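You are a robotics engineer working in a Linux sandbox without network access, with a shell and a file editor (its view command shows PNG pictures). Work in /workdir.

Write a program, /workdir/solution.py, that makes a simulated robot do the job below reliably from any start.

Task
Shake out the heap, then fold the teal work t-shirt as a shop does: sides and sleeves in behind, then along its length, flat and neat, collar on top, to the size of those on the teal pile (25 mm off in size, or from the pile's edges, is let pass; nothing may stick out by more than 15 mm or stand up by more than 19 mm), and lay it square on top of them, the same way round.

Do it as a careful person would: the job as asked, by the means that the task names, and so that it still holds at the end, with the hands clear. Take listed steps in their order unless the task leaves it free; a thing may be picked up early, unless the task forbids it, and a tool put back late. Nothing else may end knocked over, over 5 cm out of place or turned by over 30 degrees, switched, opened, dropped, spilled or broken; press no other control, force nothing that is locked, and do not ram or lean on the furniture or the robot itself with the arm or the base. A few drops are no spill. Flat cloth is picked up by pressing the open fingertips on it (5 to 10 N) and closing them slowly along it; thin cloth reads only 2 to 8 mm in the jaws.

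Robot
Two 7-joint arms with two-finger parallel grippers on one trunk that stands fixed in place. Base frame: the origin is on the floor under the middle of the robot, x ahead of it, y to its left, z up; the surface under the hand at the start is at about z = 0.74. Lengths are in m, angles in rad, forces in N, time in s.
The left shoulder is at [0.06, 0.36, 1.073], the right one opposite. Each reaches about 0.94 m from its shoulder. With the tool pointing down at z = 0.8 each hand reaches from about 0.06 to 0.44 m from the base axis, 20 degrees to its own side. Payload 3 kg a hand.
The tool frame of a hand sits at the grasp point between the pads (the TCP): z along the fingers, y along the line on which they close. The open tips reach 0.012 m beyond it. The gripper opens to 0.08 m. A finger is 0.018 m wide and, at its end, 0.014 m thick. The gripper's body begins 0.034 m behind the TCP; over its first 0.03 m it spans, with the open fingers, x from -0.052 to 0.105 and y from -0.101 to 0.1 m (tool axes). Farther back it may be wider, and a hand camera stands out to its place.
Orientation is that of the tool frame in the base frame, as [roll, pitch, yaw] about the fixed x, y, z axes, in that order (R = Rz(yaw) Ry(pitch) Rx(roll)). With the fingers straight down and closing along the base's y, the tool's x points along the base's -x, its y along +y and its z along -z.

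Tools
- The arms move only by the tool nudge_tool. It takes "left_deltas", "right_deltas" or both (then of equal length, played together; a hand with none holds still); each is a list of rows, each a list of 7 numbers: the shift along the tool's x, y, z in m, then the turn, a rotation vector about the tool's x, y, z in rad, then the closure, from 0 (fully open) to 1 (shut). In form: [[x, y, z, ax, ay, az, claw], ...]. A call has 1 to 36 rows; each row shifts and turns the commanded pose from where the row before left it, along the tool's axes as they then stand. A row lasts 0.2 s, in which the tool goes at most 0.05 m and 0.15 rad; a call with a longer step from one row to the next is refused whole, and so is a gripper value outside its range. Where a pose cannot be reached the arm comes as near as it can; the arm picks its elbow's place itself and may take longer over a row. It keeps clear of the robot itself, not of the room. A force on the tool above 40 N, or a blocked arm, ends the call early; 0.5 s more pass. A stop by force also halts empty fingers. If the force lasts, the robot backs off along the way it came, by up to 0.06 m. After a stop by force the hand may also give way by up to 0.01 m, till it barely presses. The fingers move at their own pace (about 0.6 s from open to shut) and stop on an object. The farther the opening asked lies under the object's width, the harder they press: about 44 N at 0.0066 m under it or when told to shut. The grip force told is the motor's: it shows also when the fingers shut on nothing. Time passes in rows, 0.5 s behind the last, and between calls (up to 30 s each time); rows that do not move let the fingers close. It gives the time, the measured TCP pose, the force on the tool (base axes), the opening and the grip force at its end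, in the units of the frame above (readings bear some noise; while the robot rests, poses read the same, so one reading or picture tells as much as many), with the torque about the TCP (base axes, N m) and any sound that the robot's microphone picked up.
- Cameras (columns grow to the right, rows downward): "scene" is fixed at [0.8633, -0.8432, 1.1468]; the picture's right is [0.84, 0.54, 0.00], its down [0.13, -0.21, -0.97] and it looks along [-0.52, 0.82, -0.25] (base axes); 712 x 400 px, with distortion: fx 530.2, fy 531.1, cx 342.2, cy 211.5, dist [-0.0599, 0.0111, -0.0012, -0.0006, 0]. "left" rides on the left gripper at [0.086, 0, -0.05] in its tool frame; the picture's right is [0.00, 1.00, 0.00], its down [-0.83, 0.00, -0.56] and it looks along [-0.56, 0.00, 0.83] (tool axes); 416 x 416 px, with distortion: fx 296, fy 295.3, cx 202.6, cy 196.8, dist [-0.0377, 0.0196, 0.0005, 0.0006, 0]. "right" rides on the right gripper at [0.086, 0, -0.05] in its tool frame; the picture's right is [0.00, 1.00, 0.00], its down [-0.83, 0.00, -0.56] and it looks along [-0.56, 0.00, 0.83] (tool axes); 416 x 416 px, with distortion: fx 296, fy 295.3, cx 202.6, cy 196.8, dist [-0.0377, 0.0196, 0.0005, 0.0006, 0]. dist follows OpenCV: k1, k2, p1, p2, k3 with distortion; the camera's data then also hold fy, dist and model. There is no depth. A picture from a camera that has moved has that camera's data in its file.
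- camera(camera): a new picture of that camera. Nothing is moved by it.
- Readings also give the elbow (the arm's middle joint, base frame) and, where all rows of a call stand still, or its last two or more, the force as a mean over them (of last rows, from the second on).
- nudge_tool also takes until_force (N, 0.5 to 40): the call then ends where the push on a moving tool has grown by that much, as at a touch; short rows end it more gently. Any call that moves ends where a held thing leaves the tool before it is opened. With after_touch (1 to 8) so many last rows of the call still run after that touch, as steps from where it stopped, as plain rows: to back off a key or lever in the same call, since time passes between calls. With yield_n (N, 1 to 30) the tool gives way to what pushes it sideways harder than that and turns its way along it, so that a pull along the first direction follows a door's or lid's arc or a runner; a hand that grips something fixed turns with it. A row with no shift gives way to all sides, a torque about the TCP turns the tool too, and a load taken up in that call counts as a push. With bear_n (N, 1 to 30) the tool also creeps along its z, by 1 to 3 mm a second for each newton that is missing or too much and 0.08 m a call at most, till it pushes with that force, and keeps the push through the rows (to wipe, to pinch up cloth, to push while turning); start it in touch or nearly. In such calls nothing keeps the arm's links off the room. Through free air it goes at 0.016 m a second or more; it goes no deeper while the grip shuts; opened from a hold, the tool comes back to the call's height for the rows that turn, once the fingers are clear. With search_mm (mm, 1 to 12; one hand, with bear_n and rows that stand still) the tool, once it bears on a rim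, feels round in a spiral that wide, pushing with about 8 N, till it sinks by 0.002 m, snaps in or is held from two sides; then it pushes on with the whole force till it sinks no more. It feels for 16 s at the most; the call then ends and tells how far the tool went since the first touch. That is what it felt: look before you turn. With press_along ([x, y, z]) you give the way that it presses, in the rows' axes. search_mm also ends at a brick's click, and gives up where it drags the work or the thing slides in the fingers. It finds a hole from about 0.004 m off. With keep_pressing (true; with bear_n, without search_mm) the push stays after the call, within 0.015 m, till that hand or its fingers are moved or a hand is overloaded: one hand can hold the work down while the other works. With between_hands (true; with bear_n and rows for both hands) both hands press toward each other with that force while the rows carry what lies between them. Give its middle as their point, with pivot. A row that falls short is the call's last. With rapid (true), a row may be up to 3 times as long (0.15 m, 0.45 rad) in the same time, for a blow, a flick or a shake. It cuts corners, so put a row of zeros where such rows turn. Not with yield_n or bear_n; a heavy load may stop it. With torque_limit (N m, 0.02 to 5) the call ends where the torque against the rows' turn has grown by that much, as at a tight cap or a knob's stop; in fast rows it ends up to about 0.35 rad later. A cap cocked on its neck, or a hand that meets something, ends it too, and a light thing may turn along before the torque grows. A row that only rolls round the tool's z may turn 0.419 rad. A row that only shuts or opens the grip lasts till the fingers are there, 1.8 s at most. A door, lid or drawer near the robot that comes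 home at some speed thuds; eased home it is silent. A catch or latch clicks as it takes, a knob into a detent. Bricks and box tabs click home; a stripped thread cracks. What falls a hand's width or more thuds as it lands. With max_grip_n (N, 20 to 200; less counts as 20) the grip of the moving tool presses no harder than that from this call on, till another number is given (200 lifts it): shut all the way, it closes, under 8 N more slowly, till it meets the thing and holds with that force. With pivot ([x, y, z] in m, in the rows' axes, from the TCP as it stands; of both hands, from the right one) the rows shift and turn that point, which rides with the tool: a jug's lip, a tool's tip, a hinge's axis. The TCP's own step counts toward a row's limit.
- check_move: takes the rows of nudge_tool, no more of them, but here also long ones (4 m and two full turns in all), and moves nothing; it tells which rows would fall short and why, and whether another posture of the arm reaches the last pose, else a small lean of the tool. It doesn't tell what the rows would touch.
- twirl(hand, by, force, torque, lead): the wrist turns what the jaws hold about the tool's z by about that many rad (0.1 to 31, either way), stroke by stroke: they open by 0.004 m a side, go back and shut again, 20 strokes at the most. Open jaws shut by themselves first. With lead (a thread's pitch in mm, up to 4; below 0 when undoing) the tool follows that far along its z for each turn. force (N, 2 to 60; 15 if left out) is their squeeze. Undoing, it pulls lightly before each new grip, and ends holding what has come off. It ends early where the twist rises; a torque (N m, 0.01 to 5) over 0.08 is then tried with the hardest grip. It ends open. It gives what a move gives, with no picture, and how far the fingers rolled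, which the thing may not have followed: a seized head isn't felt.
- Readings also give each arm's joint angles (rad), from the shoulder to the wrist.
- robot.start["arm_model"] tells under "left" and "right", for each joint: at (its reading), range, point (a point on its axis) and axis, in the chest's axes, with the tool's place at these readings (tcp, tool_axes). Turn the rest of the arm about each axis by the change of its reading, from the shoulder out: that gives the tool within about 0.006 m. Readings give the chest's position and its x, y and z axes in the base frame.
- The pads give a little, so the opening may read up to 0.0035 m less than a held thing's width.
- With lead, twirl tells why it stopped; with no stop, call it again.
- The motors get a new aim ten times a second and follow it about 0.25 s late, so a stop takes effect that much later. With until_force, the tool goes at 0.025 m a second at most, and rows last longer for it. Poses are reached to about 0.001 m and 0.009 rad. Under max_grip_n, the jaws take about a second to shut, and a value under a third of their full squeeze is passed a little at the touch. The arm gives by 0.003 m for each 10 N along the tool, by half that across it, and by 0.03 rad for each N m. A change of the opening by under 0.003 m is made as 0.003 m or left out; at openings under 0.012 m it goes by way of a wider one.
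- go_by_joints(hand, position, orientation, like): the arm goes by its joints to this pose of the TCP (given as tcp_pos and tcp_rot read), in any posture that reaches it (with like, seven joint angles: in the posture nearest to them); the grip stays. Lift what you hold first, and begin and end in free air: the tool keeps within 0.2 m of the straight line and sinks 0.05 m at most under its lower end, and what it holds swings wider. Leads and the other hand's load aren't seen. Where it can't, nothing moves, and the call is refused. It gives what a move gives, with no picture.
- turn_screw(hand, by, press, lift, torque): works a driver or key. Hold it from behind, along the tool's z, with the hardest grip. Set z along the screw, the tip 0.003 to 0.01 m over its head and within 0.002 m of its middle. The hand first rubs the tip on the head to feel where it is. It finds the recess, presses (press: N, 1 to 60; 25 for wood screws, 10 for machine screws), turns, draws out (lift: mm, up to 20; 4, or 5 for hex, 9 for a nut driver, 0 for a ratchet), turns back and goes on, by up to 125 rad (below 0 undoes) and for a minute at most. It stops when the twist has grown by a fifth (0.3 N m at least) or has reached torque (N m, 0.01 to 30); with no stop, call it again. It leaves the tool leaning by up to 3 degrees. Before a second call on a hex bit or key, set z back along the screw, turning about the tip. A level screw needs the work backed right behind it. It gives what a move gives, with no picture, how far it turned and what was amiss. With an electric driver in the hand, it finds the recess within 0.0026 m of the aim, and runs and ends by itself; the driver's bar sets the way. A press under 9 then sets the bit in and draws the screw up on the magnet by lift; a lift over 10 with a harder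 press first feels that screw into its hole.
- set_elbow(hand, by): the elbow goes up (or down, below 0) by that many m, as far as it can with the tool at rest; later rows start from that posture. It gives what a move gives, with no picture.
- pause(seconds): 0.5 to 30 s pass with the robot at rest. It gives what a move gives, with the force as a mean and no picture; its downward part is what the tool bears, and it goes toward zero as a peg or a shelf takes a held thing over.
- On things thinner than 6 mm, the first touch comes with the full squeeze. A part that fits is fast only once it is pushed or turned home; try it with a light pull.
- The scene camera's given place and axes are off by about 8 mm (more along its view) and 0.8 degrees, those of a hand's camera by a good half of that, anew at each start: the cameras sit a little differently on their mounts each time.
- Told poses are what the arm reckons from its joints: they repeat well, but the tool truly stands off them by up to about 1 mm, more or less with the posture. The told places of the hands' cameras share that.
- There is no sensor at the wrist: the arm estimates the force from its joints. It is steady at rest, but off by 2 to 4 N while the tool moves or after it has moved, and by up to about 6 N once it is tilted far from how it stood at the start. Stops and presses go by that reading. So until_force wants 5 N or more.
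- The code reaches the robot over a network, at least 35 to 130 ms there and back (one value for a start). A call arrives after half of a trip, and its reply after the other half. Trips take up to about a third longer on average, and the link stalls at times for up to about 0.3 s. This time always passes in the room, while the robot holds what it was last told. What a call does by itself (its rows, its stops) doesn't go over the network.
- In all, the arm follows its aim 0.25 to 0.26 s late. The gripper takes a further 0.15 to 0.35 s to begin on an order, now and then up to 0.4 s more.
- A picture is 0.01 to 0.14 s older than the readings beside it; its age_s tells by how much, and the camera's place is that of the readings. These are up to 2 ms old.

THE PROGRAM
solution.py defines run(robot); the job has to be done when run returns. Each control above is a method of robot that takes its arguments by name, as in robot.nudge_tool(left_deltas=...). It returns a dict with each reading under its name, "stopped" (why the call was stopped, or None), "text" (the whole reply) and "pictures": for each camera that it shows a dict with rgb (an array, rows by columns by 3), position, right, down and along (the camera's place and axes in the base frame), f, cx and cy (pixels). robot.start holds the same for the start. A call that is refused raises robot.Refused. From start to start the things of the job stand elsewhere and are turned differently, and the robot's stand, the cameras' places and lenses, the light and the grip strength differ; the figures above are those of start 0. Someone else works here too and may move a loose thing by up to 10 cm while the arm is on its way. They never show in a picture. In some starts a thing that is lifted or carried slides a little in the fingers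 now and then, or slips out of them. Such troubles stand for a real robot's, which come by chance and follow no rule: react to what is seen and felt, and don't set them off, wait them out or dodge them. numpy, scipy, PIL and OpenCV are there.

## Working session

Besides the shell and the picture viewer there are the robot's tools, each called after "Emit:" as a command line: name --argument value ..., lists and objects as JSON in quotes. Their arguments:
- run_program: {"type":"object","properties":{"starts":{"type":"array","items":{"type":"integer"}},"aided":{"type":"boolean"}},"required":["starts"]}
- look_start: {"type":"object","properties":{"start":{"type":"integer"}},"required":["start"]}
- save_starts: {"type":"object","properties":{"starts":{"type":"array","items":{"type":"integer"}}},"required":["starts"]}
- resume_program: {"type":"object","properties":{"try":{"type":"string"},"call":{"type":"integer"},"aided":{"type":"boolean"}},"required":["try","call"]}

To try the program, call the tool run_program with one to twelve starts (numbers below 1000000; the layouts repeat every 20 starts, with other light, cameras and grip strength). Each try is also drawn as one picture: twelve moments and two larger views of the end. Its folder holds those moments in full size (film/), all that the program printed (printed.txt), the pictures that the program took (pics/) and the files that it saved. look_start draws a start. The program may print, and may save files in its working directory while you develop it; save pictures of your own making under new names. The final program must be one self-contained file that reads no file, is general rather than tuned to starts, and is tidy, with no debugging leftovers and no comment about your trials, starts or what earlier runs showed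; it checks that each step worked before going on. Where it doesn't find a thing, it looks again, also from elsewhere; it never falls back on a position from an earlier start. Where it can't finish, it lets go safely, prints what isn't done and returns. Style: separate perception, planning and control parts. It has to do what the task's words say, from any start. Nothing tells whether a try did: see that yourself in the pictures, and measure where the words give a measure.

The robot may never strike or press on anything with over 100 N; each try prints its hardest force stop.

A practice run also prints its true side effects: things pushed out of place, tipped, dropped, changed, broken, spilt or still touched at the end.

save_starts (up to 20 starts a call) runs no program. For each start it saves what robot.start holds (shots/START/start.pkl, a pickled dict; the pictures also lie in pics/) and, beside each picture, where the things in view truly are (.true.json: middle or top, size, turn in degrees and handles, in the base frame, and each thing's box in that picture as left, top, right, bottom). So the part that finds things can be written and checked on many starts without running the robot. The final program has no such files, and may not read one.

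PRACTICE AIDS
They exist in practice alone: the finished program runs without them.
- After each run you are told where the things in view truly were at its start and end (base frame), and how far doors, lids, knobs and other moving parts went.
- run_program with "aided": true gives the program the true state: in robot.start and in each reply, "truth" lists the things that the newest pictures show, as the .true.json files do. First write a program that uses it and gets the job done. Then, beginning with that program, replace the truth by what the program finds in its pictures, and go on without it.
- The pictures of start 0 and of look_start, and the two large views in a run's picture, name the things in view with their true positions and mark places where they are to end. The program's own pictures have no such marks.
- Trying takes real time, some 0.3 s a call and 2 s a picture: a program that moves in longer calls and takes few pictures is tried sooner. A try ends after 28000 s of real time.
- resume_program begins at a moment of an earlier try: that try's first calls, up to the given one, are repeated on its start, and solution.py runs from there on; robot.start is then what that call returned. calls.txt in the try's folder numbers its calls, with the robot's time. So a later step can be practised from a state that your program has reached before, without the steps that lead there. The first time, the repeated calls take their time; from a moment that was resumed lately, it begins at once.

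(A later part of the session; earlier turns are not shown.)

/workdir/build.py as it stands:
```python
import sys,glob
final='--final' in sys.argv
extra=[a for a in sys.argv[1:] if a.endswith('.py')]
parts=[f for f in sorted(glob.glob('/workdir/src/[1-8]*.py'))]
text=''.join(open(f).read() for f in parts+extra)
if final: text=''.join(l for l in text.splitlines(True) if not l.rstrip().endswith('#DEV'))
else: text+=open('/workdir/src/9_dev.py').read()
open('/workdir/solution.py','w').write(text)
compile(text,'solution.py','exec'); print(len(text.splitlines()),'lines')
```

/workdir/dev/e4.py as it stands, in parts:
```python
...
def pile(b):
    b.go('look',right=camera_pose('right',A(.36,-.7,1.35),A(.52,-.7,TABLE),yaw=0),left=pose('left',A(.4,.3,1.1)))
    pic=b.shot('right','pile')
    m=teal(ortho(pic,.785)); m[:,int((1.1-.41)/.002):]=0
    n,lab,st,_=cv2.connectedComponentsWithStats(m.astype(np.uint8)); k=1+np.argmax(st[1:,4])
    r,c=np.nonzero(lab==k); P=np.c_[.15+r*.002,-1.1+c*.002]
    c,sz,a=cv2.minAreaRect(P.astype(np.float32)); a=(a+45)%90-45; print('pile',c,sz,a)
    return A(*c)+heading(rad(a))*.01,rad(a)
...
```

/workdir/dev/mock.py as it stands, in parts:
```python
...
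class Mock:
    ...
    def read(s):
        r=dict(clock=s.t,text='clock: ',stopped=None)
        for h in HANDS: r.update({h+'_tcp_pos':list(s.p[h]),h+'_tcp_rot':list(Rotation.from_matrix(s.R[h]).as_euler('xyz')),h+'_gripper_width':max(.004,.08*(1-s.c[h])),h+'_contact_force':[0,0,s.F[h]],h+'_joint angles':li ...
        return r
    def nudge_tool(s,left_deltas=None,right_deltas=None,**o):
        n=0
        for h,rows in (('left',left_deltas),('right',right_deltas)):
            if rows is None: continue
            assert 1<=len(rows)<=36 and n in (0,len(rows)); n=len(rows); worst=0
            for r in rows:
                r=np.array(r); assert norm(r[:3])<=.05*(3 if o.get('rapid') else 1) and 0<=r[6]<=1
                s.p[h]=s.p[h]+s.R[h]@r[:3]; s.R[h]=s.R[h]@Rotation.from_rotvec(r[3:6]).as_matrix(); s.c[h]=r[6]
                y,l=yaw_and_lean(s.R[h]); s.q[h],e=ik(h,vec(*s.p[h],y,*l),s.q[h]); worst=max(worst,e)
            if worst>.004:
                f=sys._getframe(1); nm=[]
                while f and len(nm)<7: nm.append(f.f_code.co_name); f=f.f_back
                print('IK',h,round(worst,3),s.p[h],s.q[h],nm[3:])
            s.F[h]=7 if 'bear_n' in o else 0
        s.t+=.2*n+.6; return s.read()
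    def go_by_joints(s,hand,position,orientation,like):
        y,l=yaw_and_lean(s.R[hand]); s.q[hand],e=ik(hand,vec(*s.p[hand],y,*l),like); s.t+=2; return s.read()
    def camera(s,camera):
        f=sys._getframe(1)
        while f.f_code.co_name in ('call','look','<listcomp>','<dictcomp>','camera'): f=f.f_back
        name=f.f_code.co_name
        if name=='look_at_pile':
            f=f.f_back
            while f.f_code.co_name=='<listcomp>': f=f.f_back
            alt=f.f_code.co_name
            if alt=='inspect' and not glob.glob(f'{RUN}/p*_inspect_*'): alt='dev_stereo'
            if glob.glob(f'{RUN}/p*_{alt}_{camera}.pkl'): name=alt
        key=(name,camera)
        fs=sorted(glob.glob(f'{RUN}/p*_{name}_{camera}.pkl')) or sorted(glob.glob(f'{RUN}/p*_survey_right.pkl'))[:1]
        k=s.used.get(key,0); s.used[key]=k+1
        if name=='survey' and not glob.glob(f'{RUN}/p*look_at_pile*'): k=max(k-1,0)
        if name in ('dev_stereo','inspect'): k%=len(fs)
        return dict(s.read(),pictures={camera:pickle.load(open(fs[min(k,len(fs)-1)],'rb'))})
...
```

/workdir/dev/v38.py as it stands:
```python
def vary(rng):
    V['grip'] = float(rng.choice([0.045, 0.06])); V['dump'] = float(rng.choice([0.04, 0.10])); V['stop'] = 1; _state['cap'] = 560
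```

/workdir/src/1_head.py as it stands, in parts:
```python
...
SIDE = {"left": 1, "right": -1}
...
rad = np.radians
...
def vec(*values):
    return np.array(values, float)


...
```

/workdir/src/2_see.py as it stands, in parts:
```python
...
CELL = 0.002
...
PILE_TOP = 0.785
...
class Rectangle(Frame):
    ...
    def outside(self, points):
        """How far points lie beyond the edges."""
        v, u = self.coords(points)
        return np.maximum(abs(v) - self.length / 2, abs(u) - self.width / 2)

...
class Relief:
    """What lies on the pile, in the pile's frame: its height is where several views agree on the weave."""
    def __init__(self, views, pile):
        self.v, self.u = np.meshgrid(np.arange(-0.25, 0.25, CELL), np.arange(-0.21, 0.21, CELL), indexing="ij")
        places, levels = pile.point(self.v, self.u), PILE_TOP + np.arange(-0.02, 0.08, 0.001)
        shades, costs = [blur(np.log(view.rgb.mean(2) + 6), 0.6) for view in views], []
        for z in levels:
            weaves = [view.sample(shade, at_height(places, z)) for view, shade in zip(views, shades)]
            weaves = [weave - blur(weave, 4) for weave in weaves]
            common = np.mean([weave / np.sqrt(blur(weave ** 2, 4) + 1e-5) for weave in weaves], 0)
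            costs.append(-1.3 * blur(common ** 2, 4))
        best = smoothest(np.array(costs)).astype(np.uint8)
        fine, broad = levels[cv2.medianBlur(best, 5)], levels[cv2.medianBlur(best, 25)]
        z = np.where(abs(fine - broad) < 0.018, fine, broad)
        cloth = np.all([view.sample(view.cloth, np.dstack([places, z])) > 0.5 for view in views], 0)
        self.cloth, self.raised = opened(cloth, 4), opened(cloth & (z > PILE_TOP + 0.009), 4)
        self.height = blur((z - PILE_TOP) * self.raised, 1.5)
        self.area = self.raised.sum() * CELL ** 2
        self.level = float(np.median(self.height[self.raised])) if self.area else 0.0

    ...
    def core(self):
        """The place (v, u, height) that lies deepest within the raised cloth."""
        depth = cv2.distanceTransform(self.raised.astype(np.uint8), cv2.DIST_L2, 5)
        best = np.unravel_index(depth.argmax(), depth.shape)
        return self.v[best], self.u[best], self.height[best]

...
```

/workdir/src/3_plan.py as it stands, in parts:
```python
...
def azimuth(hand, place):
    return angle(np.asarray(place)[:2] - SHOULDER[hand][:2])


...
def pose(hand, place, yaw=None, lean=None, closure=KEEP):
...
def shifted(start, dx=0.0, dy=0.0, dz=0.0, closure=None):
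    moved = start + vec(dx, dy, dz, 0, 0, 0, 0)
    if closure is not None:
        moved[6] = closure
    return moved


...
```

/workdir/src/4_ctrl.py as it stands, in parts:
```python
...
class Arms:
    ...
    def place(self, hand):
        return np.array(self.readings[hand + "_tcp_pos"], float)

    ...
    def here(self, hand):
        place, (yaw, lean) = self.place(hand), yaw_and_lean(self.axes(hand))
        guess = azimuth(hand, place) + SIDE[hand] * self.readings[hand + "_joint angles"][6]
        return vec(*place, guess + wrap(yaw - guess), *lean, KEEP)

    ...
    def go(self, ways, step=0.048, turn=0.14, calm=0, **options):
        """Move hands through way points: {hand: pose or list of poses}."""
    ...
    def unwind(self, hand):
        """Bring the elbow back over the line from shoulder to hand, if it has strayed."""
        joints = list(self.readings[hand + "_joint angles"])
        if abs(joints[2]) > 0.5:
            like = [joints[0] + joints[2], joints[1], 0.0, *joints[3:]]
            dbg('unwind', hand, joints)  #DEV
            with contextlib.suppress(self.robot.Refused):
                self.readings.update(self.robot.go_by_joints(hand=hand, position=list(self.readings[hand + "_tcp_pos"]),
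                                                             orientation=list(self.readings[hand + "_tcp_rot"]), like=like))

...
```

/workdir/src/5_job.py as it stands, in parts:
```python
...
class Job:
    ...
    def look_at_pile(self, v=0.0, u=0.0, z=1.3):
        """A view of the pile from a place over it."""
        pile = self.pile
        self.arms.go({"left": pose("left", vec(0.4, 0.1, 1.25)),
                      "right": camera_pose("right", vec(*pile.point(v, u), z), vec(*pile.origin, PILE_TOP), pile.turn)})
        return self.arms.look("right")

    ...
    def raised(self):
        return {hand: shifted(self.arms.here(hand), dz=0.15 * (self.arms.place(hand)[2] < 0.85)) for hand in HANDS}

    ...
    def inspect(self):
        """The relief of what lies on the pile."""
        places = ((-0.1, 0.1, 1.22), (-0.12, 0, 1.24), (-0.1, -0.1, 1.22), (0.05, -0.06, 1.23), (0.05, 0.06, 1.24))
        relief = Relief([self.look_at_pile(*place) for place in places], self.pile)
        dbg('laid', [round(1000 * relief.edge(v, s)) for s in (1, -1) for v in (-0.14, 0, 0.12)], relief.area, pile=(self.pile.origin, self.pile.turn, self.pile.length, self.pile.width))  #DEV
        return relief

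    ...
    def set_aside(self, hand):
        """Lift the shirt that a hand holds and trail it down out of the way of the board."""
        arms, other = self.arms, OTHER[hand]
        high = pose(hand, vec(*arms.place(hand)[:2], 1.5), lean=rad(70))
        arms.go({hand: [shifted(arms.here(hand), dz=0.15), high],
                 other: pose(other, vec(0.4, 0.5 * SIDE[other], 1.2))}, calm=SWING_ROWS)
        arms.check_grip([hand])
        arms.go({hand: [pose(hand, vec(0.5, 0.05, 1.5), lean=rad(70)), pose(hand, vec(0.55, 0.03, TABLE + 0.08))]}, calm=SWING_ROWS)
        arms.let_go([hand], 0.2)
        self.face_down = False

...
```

```bash
cd /workdir; sed -i "s|if name=='survey' and not glob.glob(f'{RUN}/p\*look_at_pile\*'): k=max(k-1,0)|pass|" dev/mock.py; time python3 dev/mock.py runs/032_start60; grep -v "^ *[lr] p=" /tmp/mock/log.txt | tail -120 | cut -c1-200
```

```text
Setback: the fingers do not get down beside the board
IK right 0.051 [ 0.572 -0.79   1.137] [-0.424  0.878 -0.464  0.651  0.001  2.221 -0.741] ['go', 'look_at_pile', 'inspect', 'clear_board']
IK right 0.031 [ 0.583 -0.691  1.147] [-0.153  0.857 -0.644  0.712 -0.04   2.216 -0.646] ['go', 'look_at_pile', 'inspect', 'clear_board']
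IK right 0.051 [ 0.572 -0.79   1.137] [-0.426  0.88  -0.464  0.647  0.001  2.223 -0.741] ['go', 'look_at_pile', 'inspect', 'clear_board']
IK right 0.031 [ 0.583 -0.691  1.147] [-0.152  0.858 -0.645  0.712 -0.039  2.216 -0.646] ['go', 'look_at_pile', 'inspect', 'clear_board']
IK right 0.051 [ 0.572 -0.79   1.137] [-0.426  0.88  -0.463  0.646  0.001  2.224 -0.741] ['go', 'look_at_pile', 'inspect', 'clear_board']
IK right 0.031 [ 0.583 -0.691  1.147] [-0.152  0.858 -0.646  0.713 -0.039  2.216 -0.646] ['go', 'look_at_pile', 'inspect', 'clear_board']
IK right 0.051 [ 0.572 -0.79   1.137] [-0.426  0.88  -0.463  0.647  0.001  2.223 -0.741] ['go', 'look_at_pile', 'inspect', 'clear_board']
IK right 0.031 [ 0.583 -0.691  1.147] [-0.152  0.858 -0.645  0.712 -0.039  2.216 -0.646] ['go', 'look_at_pile', 'inspect', 'clear_board']
clock 324.6000000000001
#74 camera left
#75 camera right
  * shirt [ 0.494 -0.733] -5.606 0.253
  * body [ 0.893 -0.036] 6.452 0.682 0.382
  * edges [[265, 257, 230, 206, 193, 193, 191, 191, 192, 190, 190, 190], [182, 186, 186, 188, 190, 192, 194, 193, 192, 191, 189, 191]]
  * check right [185, 187, 187, 189, 189, 193, 193, 191, 190, 190, 190]
  * grips {right: [-0.557, 0.248], left: [-0.028, 0.174]}
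#76 fold_side<fold_sides t=152.4 real=4  
#77 pinch<fold_side t=155.0 real=4  
#78 touch_down<pinch t=156.4 real=4  
#79 pinch<fold_side t=157.2 real=4  
#80 fold_side<fold_sides t=158.2 real=4  
#81 pinch<fold_side t=161.2 real=4  
#82 touch_down<pinch t=162.6 real=4  
#83 pinch<fold_side t=163.4 real=4  
#84 fold_side<fold_sides t=166.4 real=4  
#85 wipe_off<fold_side t=167.2 real=4  
#86 wipe_off<fold_side t=168.8 real=4  
#87 fold_side<fold_sides t=171.4 real=4  
#88 survey<fold_length t=177.6 real=4  
  * unwind right [-1.138, -0.260, 0.833, 1.484, 0.077, 2.092, -0.318]
#89 unwind<survey t=179.6 real=4  
#90 camera left
#91 camera right
  * shirt [ 0.493 -0.736] -4.288 0.171
  * body [ 0.895 -0.069] 9.454 0.684 0.272
  * edges [[127, 129, 130, 129, 132, 133, 136, 139, 139, 137, 134, 131], [120, 125, 126, 128, 131, 133, 138, 138, 137, 135, 136, 135]]
  * length fold -0.317 -0.095
#92 pinch<fold_length t=183.4 real=5  
#93 touch_down<pinch t=184.8 real=5  
#94 pinch<fold_length t=185.6 real=5  
#95 carry<fold_length t=189.4 real=5  
#96 let_go<fold_length t=191.8 real=5  
#97 survey<fetch_board t=195.0 real=5  
  * unwind left [-0.025, 0.183, 0.727, 1.158, 0.177, 1.942, 0.757]
#98 unwind<survey t=197.0 real=5  
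  * unwind right [-0.801, -0.195, 0.582, 1.485, 0.011, 2.088, -0.238]
#99 unwind<survey t=199.0 real=5  
#100 camera left
#101 camera right
  * shirt [ 0.495 -0.731] -6.346 0.086
  * push [ 0.495 -0.731] -6.346 [ 0.479 -0.456] 12.000 [[[ 0.498 -0.593], 3.550], [[ 0.479 -0.457], 12.000]]
#102 push_board<fetch_board t=202.2 real=5  
#103 push_board<fetch_board t=204.0 real=5  
#104 touch_down<push_board t=205.4 real=5  
#105 push_board<fetch_board t=206.8 real=5  
#106 touch_down<push_board t=208.2 real=5  
  * TROUBLE the fingers do not get down beside the board
#107 let_go<put_down t=210.6 real=5  
  * FAULTS [the shirt does not lie folded on the pile]
#108 look_at_pile<inspect t=213.8 real=5  
#109 camera right
#110 look_at_pile<inspect t=214.8 real=5  
#111 camera right
#112 look_at_pile<inspect t=215.8 real=5  
#113 camera right
#114 look_at_pile<inspect t=217.0 real=5  
#115 camera right
#116 look_at_pile<inspect t=218.2 real=5  
#117 camera right
  * laid [208, 208, 208, 0, 0, 0] 0.022
#118 pinch<clear_board t=220.8 real=7  
#119 touch_down<pinch t=222.2 real=7  
#120 pinch<clear_board t=223.0 real=7  
#121 set_aside<clear_board t=228.8 real=7  
#122 set_aside<clear_board t=236.0 real=7  
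#123 let_go<set_aside t=238.8 real=7  
#124 look_at_pile<inspect t=242.4 real=7  
#125 camera right
#126 look_at_pile<inspect t=243.4 real=7  
#127 camera right
#128 look_at_pile<inspect t=244.4 real=7  
#129 camera right
#130 look_at_pile<inspect t=245.6 real=7  
#131 camera right
#132 look_at_pile<inspect t=246.8 real=7  
#133 camera right
  * laid [208, 208, 208, 0, 0, 0] 0.020
#134 pinch<clear_board t=249.4 real=9  
#135 touch_down<pinch t=250.8 real=9  
#136 pinch<clear_board t=251.6 real=9  
#137 set_aside<clear_board t=257.4 real=10  
#138 set_aside<clear_board t=264.6 real=10  
#139 let_go<set_aside t=267.4 real=10  
#140 look_at_pile<inspect t=271.0 real=10  
#141 camera right
#142 look_at_pile<inspect t=272.0 real=10  
#143 camera right
#144 look_at_pile<inspect t=273.0 real=10  
#145 camera right
#146 look_at_pile<inspect t=274.2 real=10  
#147 camera right
#148 look_at_pile<inspect t=275.4 real=10  
#149 camera right
  * laid [208, 208, 208, 0, 0, 0] 0.023
#150 pinch<clear_board t=278.0 real=12  
#151 touch_down<pinch t=279.4 real=12  
#152 pinch<clear_board t=280.2 real=12  
#153 set_aside<clear_board t=286.0 real=12  
#154 set_aside<clear_board t=293.2 real=12  
#155 let_go<set_aside t=296.0 real=12  
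#156 look_at_pile<inspect t=299.6 real=12  
#157 camera right
#158 look_at_pile<inspect t=300.6 real=12  
#159 camera right
#160 look_at_pile<inspect t=301.6 real=12  
#161 camera right
#162 look_at_pile<inspect t=302.8 real=12  
#163 camera right
#164 look_at_pile<inspect t=304.0 real=12  
#165 camera right
  * laid [208, 208, 196, 0, 0, 0] 0.021
#166 pinch<clear_board t=306.6 real=14  
#167 touch_down<pinch t=308.0 real=14  
#168 pinch<clear_board t=308.8 real=14  
#169 set_aside<clear_board t=314.6 real=14  
#170 set_aside<clear_board t=321.8 real=14  
#171 let_go<set_aside t=324.6 real=14  
  * returned [0. 0.] 0.000
  * CAP
real	0m14.493s
user	0m13.820s
sys	0m1.003s
```

```bash
cd /workdir; python3 - <<'E'
p='src/2_see.py'; s=open(p).read()
s=s.replace('''        self.area = self.raised.sum() * CELL ** 2
''','''        self.cover = self.raised & (pile.outside(places) < 0)
        self.area = self.cover.sum() * CELL ** 2
''')
s=s.replace('''        """The place (v, u, height) that lies deepest within the raised cloth."""
        depth = cv2.distanceTransform(self.raised.astype''','''        """The place (v, u, height) that lies deepest within the cloth on the pile."""
        depth = cv2.distanceTransform(self.cover.astype''')
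open(p,'w').write(s)
p='src/5_job.py'; s=open(p).read()
s=s.replace('''vec(*pile.origin, PILE_TOP), pile.turn)})
''','''vec(*pile.origin, PILE_TOP), pile.turn)}, slack=0.1)
''')
open(p,'w').write(s)
p='dev/mock.py'; s=open(p).read()
s=s.replace("            s.F[h]=7 if 'bear_n' in o else 0\n","            s.F[h]=7 if 'bear_n' in o else 0\n            if 'bear_n' in o and s.p[h][2]<.78: s.p[h][2]=.753\n")
open(p,'w').write(s)
E
python3 build.py dev/v38.py; time python3 dev/mock.py runs/032_start60; grep -v "^ *[lr] p=" /tmp/mock/log.txt | sed -n '/fetch_board/,$p' | grep -v "camera\|look_at" | cut -c1-200
```

```text
1409 lines
clock 426.5999999999998
#97 survey<fetch_board t=195.0 real=5  
  * unwind left [-0.025, 0.183, 0.727, 1.158, 0.177, 1.942, 0.757]
#98 unwind<survey t=197.0 real=5  
  * unwind right [-0.825, -0.198, 0.601, 1.485, 0.015, 2.088, -0.242]
#99 unwind<survey t=199.0 real=5  
  * shirt [ 0.495 -0.731] -6.346 0.086
  * push [ 0.495 -0.731] -6.346 [ 0.479 -0.456] 12.000 [[[ 0.498 -0.593], 3.550], [[ 0.479 -0.457], 12.000]]
#102 push_board<fetch_board t=202.2 real=5  
#103 push_board<fetch_board t=204.0 real=5  
#104 touch_down<push_board t=205.4 real=5  
#105 push_board<fetch_board t=206.2 real=5  
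#106 push_board<fetch_board t=210.8 real=5  
#107 push_board<fetch_board t=211.6 real=5  
#108 push_board<fetch_board t=216.2 real=5  
#109 push_board<fetch_board t=218.0 real=5  
#110 survey<fetch_board t=221.4 real=5  
  * shirt [ 0.483 -0.441] 8.188 0.088
  * packet [ 0.584 -0.125] 9.454 0.364 0.285 {left: 0.082, right: -0.082}
#113 pinch<turn_onto_pile t=225.0 real=6  
#114 touch_down<pinch t=226.4 real=6  
#115 pinch<turn_onto_pile t=227.2 real=6  
#116 carry<turn_onto_pile t=233.0 real=6  
#117 carry<turn_onto_pile t=238.4 real=6  
#118 let_go<turn_onto_pile t=240.8 real=6  
  * laid [126, 146, 166, 136, 140, 144] 0.089
  * pat [[-154, 108, 39], [-96, 110, 38], [-10, -132, 36], [48, 62, 35], [-140, -128, 33], [40, -132, 32], [-102, -94, 32], [-60, -132, 31]]
#129 pat<smooth t=251.2 real=8  
#130 sink<pat t=252.4 real=8  
#131 pat<smooth t=253.8 real=8  
#132 sink<pat t=255.0 real=8  
#133 pat<smooth t=256.4 real=8  
#134 sink<pat t=257.6 real=8  
#135 pat<smooth t=259.0 real=8  
#136 sink<pat t=260.2 real=8  
#137 pat<smooth t=261.6 real=8  
#138 sink<pat t=262.8 real=8  
#139 pat<smooth t=264.6 real=8  
#140 sink<pat t=265.8 real=8  
#141 pat<smooth t=267.6 real=8  
#142 sink<pat t=268.8 real=8  
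#143 pat<smooth t=270.2 real=8  
#144 sink<pat t=271.4 real=8  
#145 pat<smooth t=272.6 real=8  
  * laid [128, 146, 166, 114, 148, 144] 0.083
  * pat [[-148, 32, 74], [-148, -18, 63], [-94, -110, 34]]
#156 pat<smooth t=281.4 real=10  
#157 sink<pat t=282.6 real=10  
#158 pat<smooth t=284.4 real=10  
#159 sink<pat t=285.6 real=10  
#160 pat<smooth t=287.6 real=10  
#161 sink<pat t=288.8 real=10  
#162 pat<smooth t=290.0 real=10  
  * laid [124, 142, 162, 138, 150, 144] 0.089
  * faults [ 22.493  17.493   5.68  -24.32   -0.32   24.772  26.789]
  * FAULTS [something sticks out, something stands up]
  * laid [126, 152, 170, 138, 146, 144] 0.086
#183 pinch<clear_board t=304.2 real=13  
#184 touch_down<pinch t=305.6 real=13  
#185 pinch<clear_board t=306.4 real=13  
#186 set_aside<clear_board t=312.2 real=13  
#187 set_aside<clear_board t=319.2 real=13  
#188 let_go<set_aside t=322.0 real=13  
  * laid [126, 148, 156, 132, 146, 144] 0.087
#199 pinch<clear_board t=331.2 real=15  
#200 touch_down<pinch t=332.6 real=15  
#201 pinch<clear_board t=333.4 real=15  
#202 set_aside<clear_board t=339.4 real=15  
#203 set_aside<clear_board t=346.4 real=15  
#204 let_go<set_aside t=349.2 real=15  
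  * laid [126, 150, 166, 140, 148, 144] 0.084
#215 pinch<clear_board t=358.4 real=17  
#216 touch_down<pinch t=359.8 real=17  
#217 pinch<clear_board t=360.6 real=17  
#218 set_aside<clear_board t=366.4 real=17  
#219 set_aside<clear_board t=373.2 real=17  
#220 let_go<set_aside t=376.0 real=17  
  * laid [126, 146, 144, 136, 146, 130] 0.087
#231 pinch<clear_board t=385.2 real=19  
#232 touch_down<pinch t=386.6 real=19  
#233 pinch<clear_board t=387.4 real=19  
#234 set_aside<clear_board t=393.4 real=19  
#235 set_aside<clear_board t=400.4 real=19  
#236 let_go<set_aside t=403.2 real=19  
  * push [ 0.483 -0.441] 8.188 [ 0.495 -0.731] -6.346 [[[ 0.498 -0.586], 3.717], [[ 0.495 -0.731], -6.346]]
#237 push_board<return_board t=405.8 real=19  
  * unwind right [2.151, 1.113, -1.648, 2.438, 0.300, 1.084, -1.593]
#238 unwind<push_board t=407.8 real=19  
#239 push_board<return_board t=409.6 real=19  
#240 touch_down<push_board t=411.0 real=19  
#241 push_board<return_board t=411.8 real=19  
#242 push_board<return_board t=416.4 real=19  
#243 push_board<return_board t=417.2 real=19  
#244 push_board<return_board t=421.8 real=19  
#245 push_board<return_board t=423.6 real=19  
  * returned [ 17.554 -12.857] 0.283
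  * CAP
real	0m19.831s
user	0m19.058s
sys	0m1.106s
```

```bash
cd /workdir; python3 - <<'E'
p='src/5_job.py'; s=open(p).read()
s=s.replace('''        high = pose(hand, vec(*arms.place(hand)[:2], 1.5), lean=rad(70))
        arms.go({hand: [shifted(arms.here(hand), dz=0.15), high],
''','''        arms.go({hand: [shifted(arms.here(hand), dz=0.15), pose(hand, vec(0.56, arms.place(hand)[1], 1.5))],
''')
s=s.replace("pose(hand, vec(0.5, 0.05, 1.5), lean=rad(70))","pose(hand, vec(0.52, 0.05, 1.5))")
open(p,'w').write(s)
E
python3 build.py dev/v38.py; python3 dev/mock.py runs/032_start60; grep -A1 "set_aside" /tmp/mock/log.txt | head -12 | cut -c1-200
```

```text
1408 lines
clock 426.7999999999998
#186 set_aside<clear_board t=312.4 real=14  
    l p=[0.4 0.5 1.2] F=[0, 0, 0] w=0.05 q=[0.5, -0.8, -0.6, 2.3, -0.4, 1.6, 0.4] 
--
#187 set_aside<clear_board t=319.2 real=14  
    r p=[0.55 0.03 0.82] F=[0, 0, 0] w=0.004 q=[2.9, -1.1, -2.0, 1.8, -1.1, 1.0, 0.6]
#188 let_go<set_aside t=322.0 real=14  
    r p=[0.55 0.03 1.02] F=[0, 0, 0] w=0.05 q=[2.7, -0.9, -1.7, 1.8, -0.9, 1.3, 0.5]
--
#202 set_aside<clear_board t=339.4 real=16  
    l p=[0.4 0.5 1.2] F=[0, 0, 0] w=0.05 q=[0.5, -0.8, -0.6, 2.3, -0.4, 1.6, 0.5] 
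--
#203 set_aside<clear_board t=346.4 real=16  
```

```bash
cd /workdir; grep -A2 "^#1[2-9][0-9] " /tmp/mock/log.txt | grep -v "^--\|camera\|l p=" | paste - - | cut -c1-170 | sed -n '1,200p' | awk 'NR%2==1' | tail -45
```

```text
#121 look_at_pile<inspect t=245.0 real=6  	    r p=[ 0.428 -0.449  1.164] F=[0, 0, 0] w=0.08 q=[1.4, 1.2, -2.1, 2.1, 0.6, 1.9, -1.2]
#125 look_at_pile<inspect t=247.2 real=6  	    r p=[ 0.572 -0.478  1.137] F=[0, 0, 0] w=0.08 q=[0.7, 1.0, -1.5, 1.3, 0.5, 2.3, -1.0]
  * laid [126, 146, 166, 136, 140, 144] 0.089	  * pat [[-154, 108, 39], [-96, 110, 38], [-10, -132, 36], [48, 62, 35], [-140, -128, 33], [40, -132, 32], [-102, -94, 32], 
#130 sink<pat t=252.4 real=8  	    r p=[ 0.363 -0.588  0.81 ] F=[0, 0, 0] w=0.025 q=[1.0, 1.2, -1.4, 2.6, 1.6, 1.2, -0.9]
#132 sink<pat t=255.0 real=8  	    r p=[ 0.395 -0.549  0.81 ] F=[0, 0, 0] w=0.025 q=[1.1, 1.2, -1.4, 2.6, 1.6, 1.1, -0.9]
#134 sink<pat t=257.6 real=8  	    r p=[ 0.442 -0.578  0.81 ] F=[0, 0, 0] w=0.025 q=[1.0, 1.2, -1.3, 2.5, 1.5, 1.2, -0.9]
#136 sink<pat t=260.2 real=8  	    r p=[ 0.491 -0.571  0.81 ] F=[0, 0, 0] w=0.025 q=[0.9, 1.2, -1.3, 2.3, 1.5, 1.2, -0.9]
#138 sink<pat t=262.8 real=8  	    r p=[ 0.541 -0.564  0.81 ] F=[0, 0, 0] w=0.025 q=[0.9, 1.3, -1.3, 2.2, 1.4, 1.2, -0.8]
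#140 sink<pat t=265.8 real=8  	    r p=[ 0.522 -0.373  0.81 ] F=[0, 0, 0] w=0.025 q=[1.4, 1.2, -1.3, 2.4, 1.5, 1.1, -0.9]
#142 sink<pat t=268.8 real=8  	    r p=[ 0.372 -0.346  0.81 ] F=[0, 0, 0] w=0.025 q=[1.8, 1.1, -1.4, 2.7, 1.3, 1.2, -0.9]
#144 sink<pat t=271.4 real=8  	    r p=[ 0.315 -0.356  0.81 ] F=[0, 0, 0] w=0.025 q=[1.7, 1.1, -1.4, 2.8, 1.1, 1.3, -0.8]
#146 look_at_pile<inspect t=274.4 real=8  	    r p=[ 0.433 -0.363  1.143] F=[0, 0, 0] w=0.08 q=[1.8, 1.1, -2.1, 2.2, 0.4, 1.8, -0.8]
#150 look_at_pile<inspect t=276.4 real=8  	    r p=[ 0.457 -0.53   1.143] F=[0, 0, 0] w=0.08 q=[1.2, 0.5, -1.9, 1.9, 0.3, 1.8, -0.9]
#154 look_at_pile<inspect t=278.8 real=8  	    r p=[ 0.558 -0.38   1.147] F=[0, 0, 0] w=0.08 q=[1.0, 0.7, -1.4, 1.5, 0.2, 2.1, -0.6]
#156 pat<smooth t=281.4 real=11  	    r p=[ 0.339 -0.48   0.879] F=[0, 0, 0] w=0.025 q=[1.6, 0.5, -1.9, 2.8, 0.7, 0.9, -0.5]
#158 pat<smooth t=284.4 real=11  	    r p=[ 0.406 -0.563  0.879] F=[0, 0, 0] w=0.025 q=[1.2, 0.2, -1.7, 2.7, 0.5, 0.5, -0.4]
#160 pat<smooth t=287.6 real=11  	    r p=[ 0.332 -0.431  0.879] F=[0, 0, 0] w=0.025 q=[1.9, 0.5, -2.0, 2.8, 0.5, 1.0, -0.4]
#162 pat<smooth t=290.0 real=11  	    r p=[ 0.332 -0.431  0.91 ] F=[0, 0, 0] w=0.025 q=[2.0, 0.5, -2.1, 2.8, 0.5, 1.1, -0.4]
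#165 look_at_pile<inspect t=292.8 real=11  	    r p=[ 0.428 -0.449  1.164] F=[0, 0, 0] w=0.08 q=[2.0, 0.5, -2.4, 2.2, 0.2, 1.7, -0.6]
#169 look_at_pile<inspect t=295.0 real=11  	    r p=[ 0.572 -0.478  1.137] F=[0, 0, 0] w=0.08 q=[2.3, -0.6, -2.2, 1.3, -0.4, 2.2, -0.1]
  * laid [124, 142, 162, 138, 150, 144] 0.089	  * faults [ 22.493  17.493   5.68  -24.32   -0.32   24.772  26.789]
#175 look_at_pile<inspect t=298.4 real=13  	    r p=[ 0.428 -0.449  1.164] F=[0, 0, 0] w=0.08 q=[2.2, 0.5, -2.5, 2.2, 0.1, 1.7, -0.6]
#179 look_at_pile<inspect t=300.6 real=13  	    r p=[ 0.572 -0.478  1.137] F=[0, 0, 0] w=0.08 q=[2.4, -0.5, -2.4, 1.3, -0.3, 2.2, -0.1]
  * laid [126, 152, 170, 138, 146, 144] 0.086	#183 pinch<clear_board t=304.2 real=14  
    r p=[ 0.41  -0.423  0.822] F=[0, 0, 7] w=0.05 q=[2.2, -0.1, -2.4, 2.8, -0.2, 0.3, 0.1]	#185 pinch<clear_board t=306.4 real=14  
    r p=[ 0.56  -0.423  1.5  ] F=[0, 0, 0] w=0.004 q=[2.3, 0.2, -2.5, 1.2, 0.1, 1.7, -0.1]	#187 set_aside<clear_board t=319.2 real=14  
    r p=[0.55 0.03 1.02] F=[0, 0, 0] w=0.05 q=[2.7, -0.9, -1.7, 1.8, -0.9, 1.3, 0.5]	#189 look_at_pile<inspect t=324.4 real=14  
    r p=[ 0.428 -0.449  1.164] F=[0, 0, 0] w=0.08 q=[1.4, -1.0, -1.0, 2.1, -0.7, 2.0, 0.4]	#193 look_at_pile<inspect t=326.4 real=14  
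    r p=[ 0.572 -0.478  1.137] F=[0, 0, 0] w=0.08 q=[2.1, -0.9, -1.7, 1.2, -0.7, 2.4, 0.2]	#197 look_at_pile<inspect t=328.8 real=14  
#199 pinch<clear_board t=331.2 real=16  	    r p=[ 0.446 -0.449  0.819] F=[0, 0, 0] w=0.05 q=[1.3, -1.1, -1.8, 2.6, -1.5, 1.1, 0.9]
```

```bash
cd /workdir; python3 - <<'E'
p='src/5_job.py'; s=open(p).read()
s=s.replace('''        places = ((-0.1, 0.1, 1.22), (-0.12, 0, 1.24), (-0.1, -0.1, 1.22), (0.05, -0.06, 1.23), (0.05, 0.06, 1.24))
        relief = Relief([self.look_at_pile(*place) for place in places], self.pile)
''','''        places = ((0.05, 0.06, 1.24), (0.05, -0.06, 1.23), (-0.1, -0.1, 1.22), (-0.1, 0.1, 1.22), (-0.12, 0, 1.24))
        relief = Relief([self.look_at_pile(*place) for place in places], self.pile)
        self.arms.unwind("right")
''')
open(p,'w').write(s)
E
python3 build.py dev/v38.py; python3 dev/mock.py runs/032_start60; grep -A2 "^#1[2-9][0-9] " /tmp/mock/log.txt | grep " r p=" | cut -c1-170 | awk 'NR%3==1' | tail -25
```

```text
1409 lines
clock 443.19999999999953
    r p=[ 0.572 -0.478  1.137] F=[0, 0, 0] w=0.08 q=[0.7, 1.1, -1.6, 1.3, 0.6, 2.3, -1.0]
    r p=[ 0.428 -0.449  1.164] F=[0, 0, 0] w=0.08 q=[1.3, 1.2, -2.1, 2.1, 0.6, 1.9, -1.2]
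    r p=[ 0.363 -0.588  0.81 ] F=[0, 0, 0] w=0.025 q=[1.1, 1.7, -1.4, 2.7, 1.8, 1.6, -0.9]
    r p=[ 0.442 -0.578  0.844] F=[0, 0, 0] w=0.025 q=[1.1, 1.7, -1.5, 2.5, 1.7, 1.7, -0.9]
    r p=[ 0.491 -0.571  0.81 ] F=[0, 0, 0] w=0.025 q=[1.0, 1.7, -1.5, 2.3, 1.7, 1.6, -0.9]
    r p=[ 0.522 -0.373  0.844] F=[0, 0, 0] w=0.025 q=[1.5, 1.7, -1.5, 2.4, 1.7, 1.6, -0.9]
    r p=[ 0.372 -0.346  0.81 ] F=[0, 0, 0] w=0.025 q=[1.9, 1.7, -1.4, 2.7, 1.6, 1.7, -0.9]
    r p=[ 0.315 -0.356  0.91 ] F=[0, 0, 0] w=0.025 q=[1.8, 1.6, -1.7, 2.7, 1.1, 2.0, -1.0]
    r p=[ 0.457 -0.53   1.143] F=[0, 0, 0] w=0.08 q=[0.9, 1.1, -1.9, 1.9, 0.7, 2.1, -1.3]
    r p=[ 0.428 -0.449  1.164] F=[0, 0, 0] w=0.08 q=[0.9, 1.7, -2.3, 2.0, 0.9, 2.4, -1.6]
    r p=[ 0.406 -0.563  0.879] F=[0, 0, 0] w=0.025 q=[1.1, 1.7, -1.6, 2.6, 1.6, 1.7, -0.9]
    r p=[ 0.332 -0.431  0.81 ] F=[0, 0, 0] w=0.025 q=[1.6, 1.7, -1.4, 2.7, 1.5, 1.8, -0.9]
    r p=[ 0.572 -0.478  1.137] F=[0, 0, 0] w=0.08 q=[0.7, 1.2, -1.7, 1.2, 0.7, 2.4, -1.1]
    r p=[ 0.428 -0.449  1.164] F=[0, 0, 0] w=0.08 q=[1.2, 1.3, -2.2, 2.1, 0.7, 2.1, -1.3]
    r p=[ 0.572 -0.478  1.137] F=[0, 0, 0] w=0.08 q=[0.5, 1.5, -2.1, 1.2, 0.9, 2.6, -1.3]
    r p=[ 0.428 -0.449  1.164] F=[0, 0, 0] w=0.08 q=[1.2, 1.4, -2.2, 2.1, 0.7, 2.1, -1.4]
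    r p=[ 0.41  -0.423  0.822] F=[0, 0, 7] w=0.05 q=[1.6, 1.7, -1.4, 2.7, 1.7, 1.7, -0.9]
    r p=[0.55 0.03 0.82] F=[0, 0, 0] w=0.004 q=[1.8, 1.7, -1.6, 1.8, 1.7, 1.6, -0.7]
    r p=[ 0.572 -0.478  1.137] F=[0, 0, 0] w=0.08 q=[0.7, 1.2, -1.7, 1.3, 0.7, 2.4, -1.1]
```

```bash
cd /workdir; python3 - <<'E'
p='src/4_ctrl.py'; s=open(p).read()
s=s.replace('''            like = [joints[0] + joints[2], joints[1], 0.0, *joints[3:]]
''','''            toward = azimuth(hand, self.place(hand))
            like = [-SIDE[hand] * toward, 0.0, 0.0, joints[3], 0.0, 1.6, float(SIDE[hand] * (self.here(hand)[3] - toward))]
''')
open(p,'w').write(s)
E
python3 build.py dev/v38.py; python3 dev/mock.py runs/032_start60; grep -A2 "^#1[2-9][0-9] " /tmp/mock/log.txt | grep " r p=" | cut -c1-170 | awk 'NR%3==1' | tail -25; grep -h -A2 "\* unwind" runs/032_start6*/log.txt | cut -c1-200 | head -24
```

```text
1410 lines
clock 429.1999999999996
    r p=[ 0.457 -0.53   1.143] F=[0, 0, 0] w=0.08 q=[1.0, 1.0, -1.9, 1.9, 0.6, 2.0, -1.3]
    r p=[ 0.428 -0.449  1.164] F=[0, 0, 0] w=0.08 q=[-0.2, -0.4, 0.0, 2.2, -0.1, 1.7, -0.3]
    r p=[ 0.395 -0.549  0.844] F=[0, 0, 0] w=0.025 q=[-0.4, 0.0, -0.1, 2.8, 0.0, 0.3, -0.0]
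    r p=[ 0.442 -0.578  0.81 ] F=[0, 0, 0] w=0.025 q=[-0.4, 0.3, -0.1, 2.6, 0.1, 0.3, -0.1]
    r p=[ 0.541 -0.564  0.844] F=[0, 0, 0] w=0.025 q=[-0.3, 0.3, -0.1, 2.3, 0.1, 0.5, -0.0]
    r p=[ 0.522 -0.373  0.81 ] F=[0, 0, 0] w=0.025 q=[-0.1, 0.3, 0.0, 2.5, -0.0, 0.3, 0.0]
    r p=[ 0.315 -0.356  0.844] F=[0, 0, 0] w=0.025 q=[-0.1, -0.1, 0.1, 2.9, 0.0, 0.8, -0.0]
    r p=[ 0.558 -0.38   1.147] F=[0, 0, 0] w=0.08 q=[-0.0, 0.3, 0.1, 1.5, -0.2, 2.1, -0.1]
    r p=[ 0.433 -0.363  1.143] F=[0, 0, 0] w=0.08 q=[-0.2, -0.4, 0.3, 2.2, -0.2, 1.6, -0.1]
    r p=[ 0.339 -0.48   0.81 ] F=[0, 0, 0] w=0.025 q=[-0.4, 0.0, -0.0, 2.9, 0.0, 0.5, -0.0]
    r p=[ 0.332 -0.431  0.879] F=[0, 0, 0] w=0.025 q=[-0.3, -0.2, 0.0, 2.9, 0.0, 0.9, -0.0]
    r p=[ 0.558 -0.38   1.147] F=[0, 0, 0] w=0.08 q=[-0.1, 0.3, 0.2, 1.5, -0.2, 2.1, -0.1]
    r p=[ 0.433 -0.363  1.143] F=[0, 0, 0] w=0.08 q=[-0.3, -0.4, 0.4, 2.2, -0.1, 1.6, -0.1]
    r p=[ 0.572 -0.478  1.137] F=[0, 0, 0] w=0.08 q=[-0.4, 0.4, 0.3, 1.3, -0.2, 2.1, -0.3]
    r p=[ 0.428 -0.449  1.164] F=[0, 0, 0] w=0.08 q=[-0.5, -0.4, 0.3, 2.2, -0.0, 1.6, -0.4]
    r p=[ 0.41  -0.423  0.822] F=[0, 0, 7] w=0.004 q=[-0.6, 0.1, 0.4, 2.8, -0.1, 0.3, 0.1]
    r p=[0.55 0.03 1.02] F=[0, 0, 0] w=0.05 q=[-0.0, 0.4, 0.8, 1.8, -0.3, 1.1, 0.2]
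    r p=[ 0.457 -0.53   1.143] F=[0, 0, 0] w=0.08 q=[-0.9, -0.1, 0.4, 2.0, 0.0, 1.7, -0.6]
    r p=[ 0.446 -0.449  0.819] F=[0, 0, 0] w=0.05 q=[-0.8, 0.2, 0.6, 2.7, -0.3, 0.3, 0.2]
  * unwind left [-0.351, 0.260, 1.164, 1.180, 0.066, 1.922, 0.834]
#95 unwind<survey t=228.6 real=1732  
    l p=[0.469 0.012 1.35 ] F=[-0.3, 0.7, -0.9] w=0.0801 q=[0.6, 0.1, -0.0, 1.2, 0.3, 2.0, 0.7]
--
  * unwind left [0.019, 0.178, 0.672, 1.155, 0.187, 1.944, 0.749]
#98 unwind<survey t=262.1 real=2158  
    l p=[0.47  0.01  1.351] F=[0.4, 0.8, 0.6] w=0.0798 q=[0.6, 0.1, -0.0, 1.1, 0.3, 2.0, 0.7]
--
  * unwind left [-0.398, 0.339, 1.306, 1.159, -0.024, 1.932, 0.892]
#98 unwind<survey t=254.1 real=2093  
    l p=[0.469 0.01  1.351] F=[1.0, -0.1, 0.1] w=0.08 q=[0.6, 0.1, 0.0, 1.1, 0.3, 2.0, 0.7]
--
  * unwind left [-0.386, 0.342, 1.299, 1.154, -0.031, 1.934, 0.890]
#99 unwind<survey t=237.6 real=1848  
    l p=[0.471 0.011 1.351] F=[-0.6, -0.8, 1.1] w=0.0778 q=[0.6, 0.2, -0.0, 1.1, 0.3, 2.0, 0.7]
--
  * unwind left [-0.175, 0.206, 0.927, 1.164, 0.126, 1.936, 0.789]
#99 unwind<survey t=244.1 real=1950  
    l p=[0.468 0.01  1.351] F=[-0.8, -2.0, 1.7] w=0.0781 q=[0.6, 0.1, 0.0, 1.1, 0.3, 2.0, 0.7]
--
  * unwind left [-0.178, 0.222, 0.934, 1.152, 0.120, 1.944, 0.794]
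#97 unwind<survey t=239.8 real=1867  
    l p=[0.472 0.012 1.351] F=[1.5, 0.9, 0.0] w=0.0794 q=[0.6, 0.2, -0.0, 1.1, 0.3, 2.0, 0.7]
--
```

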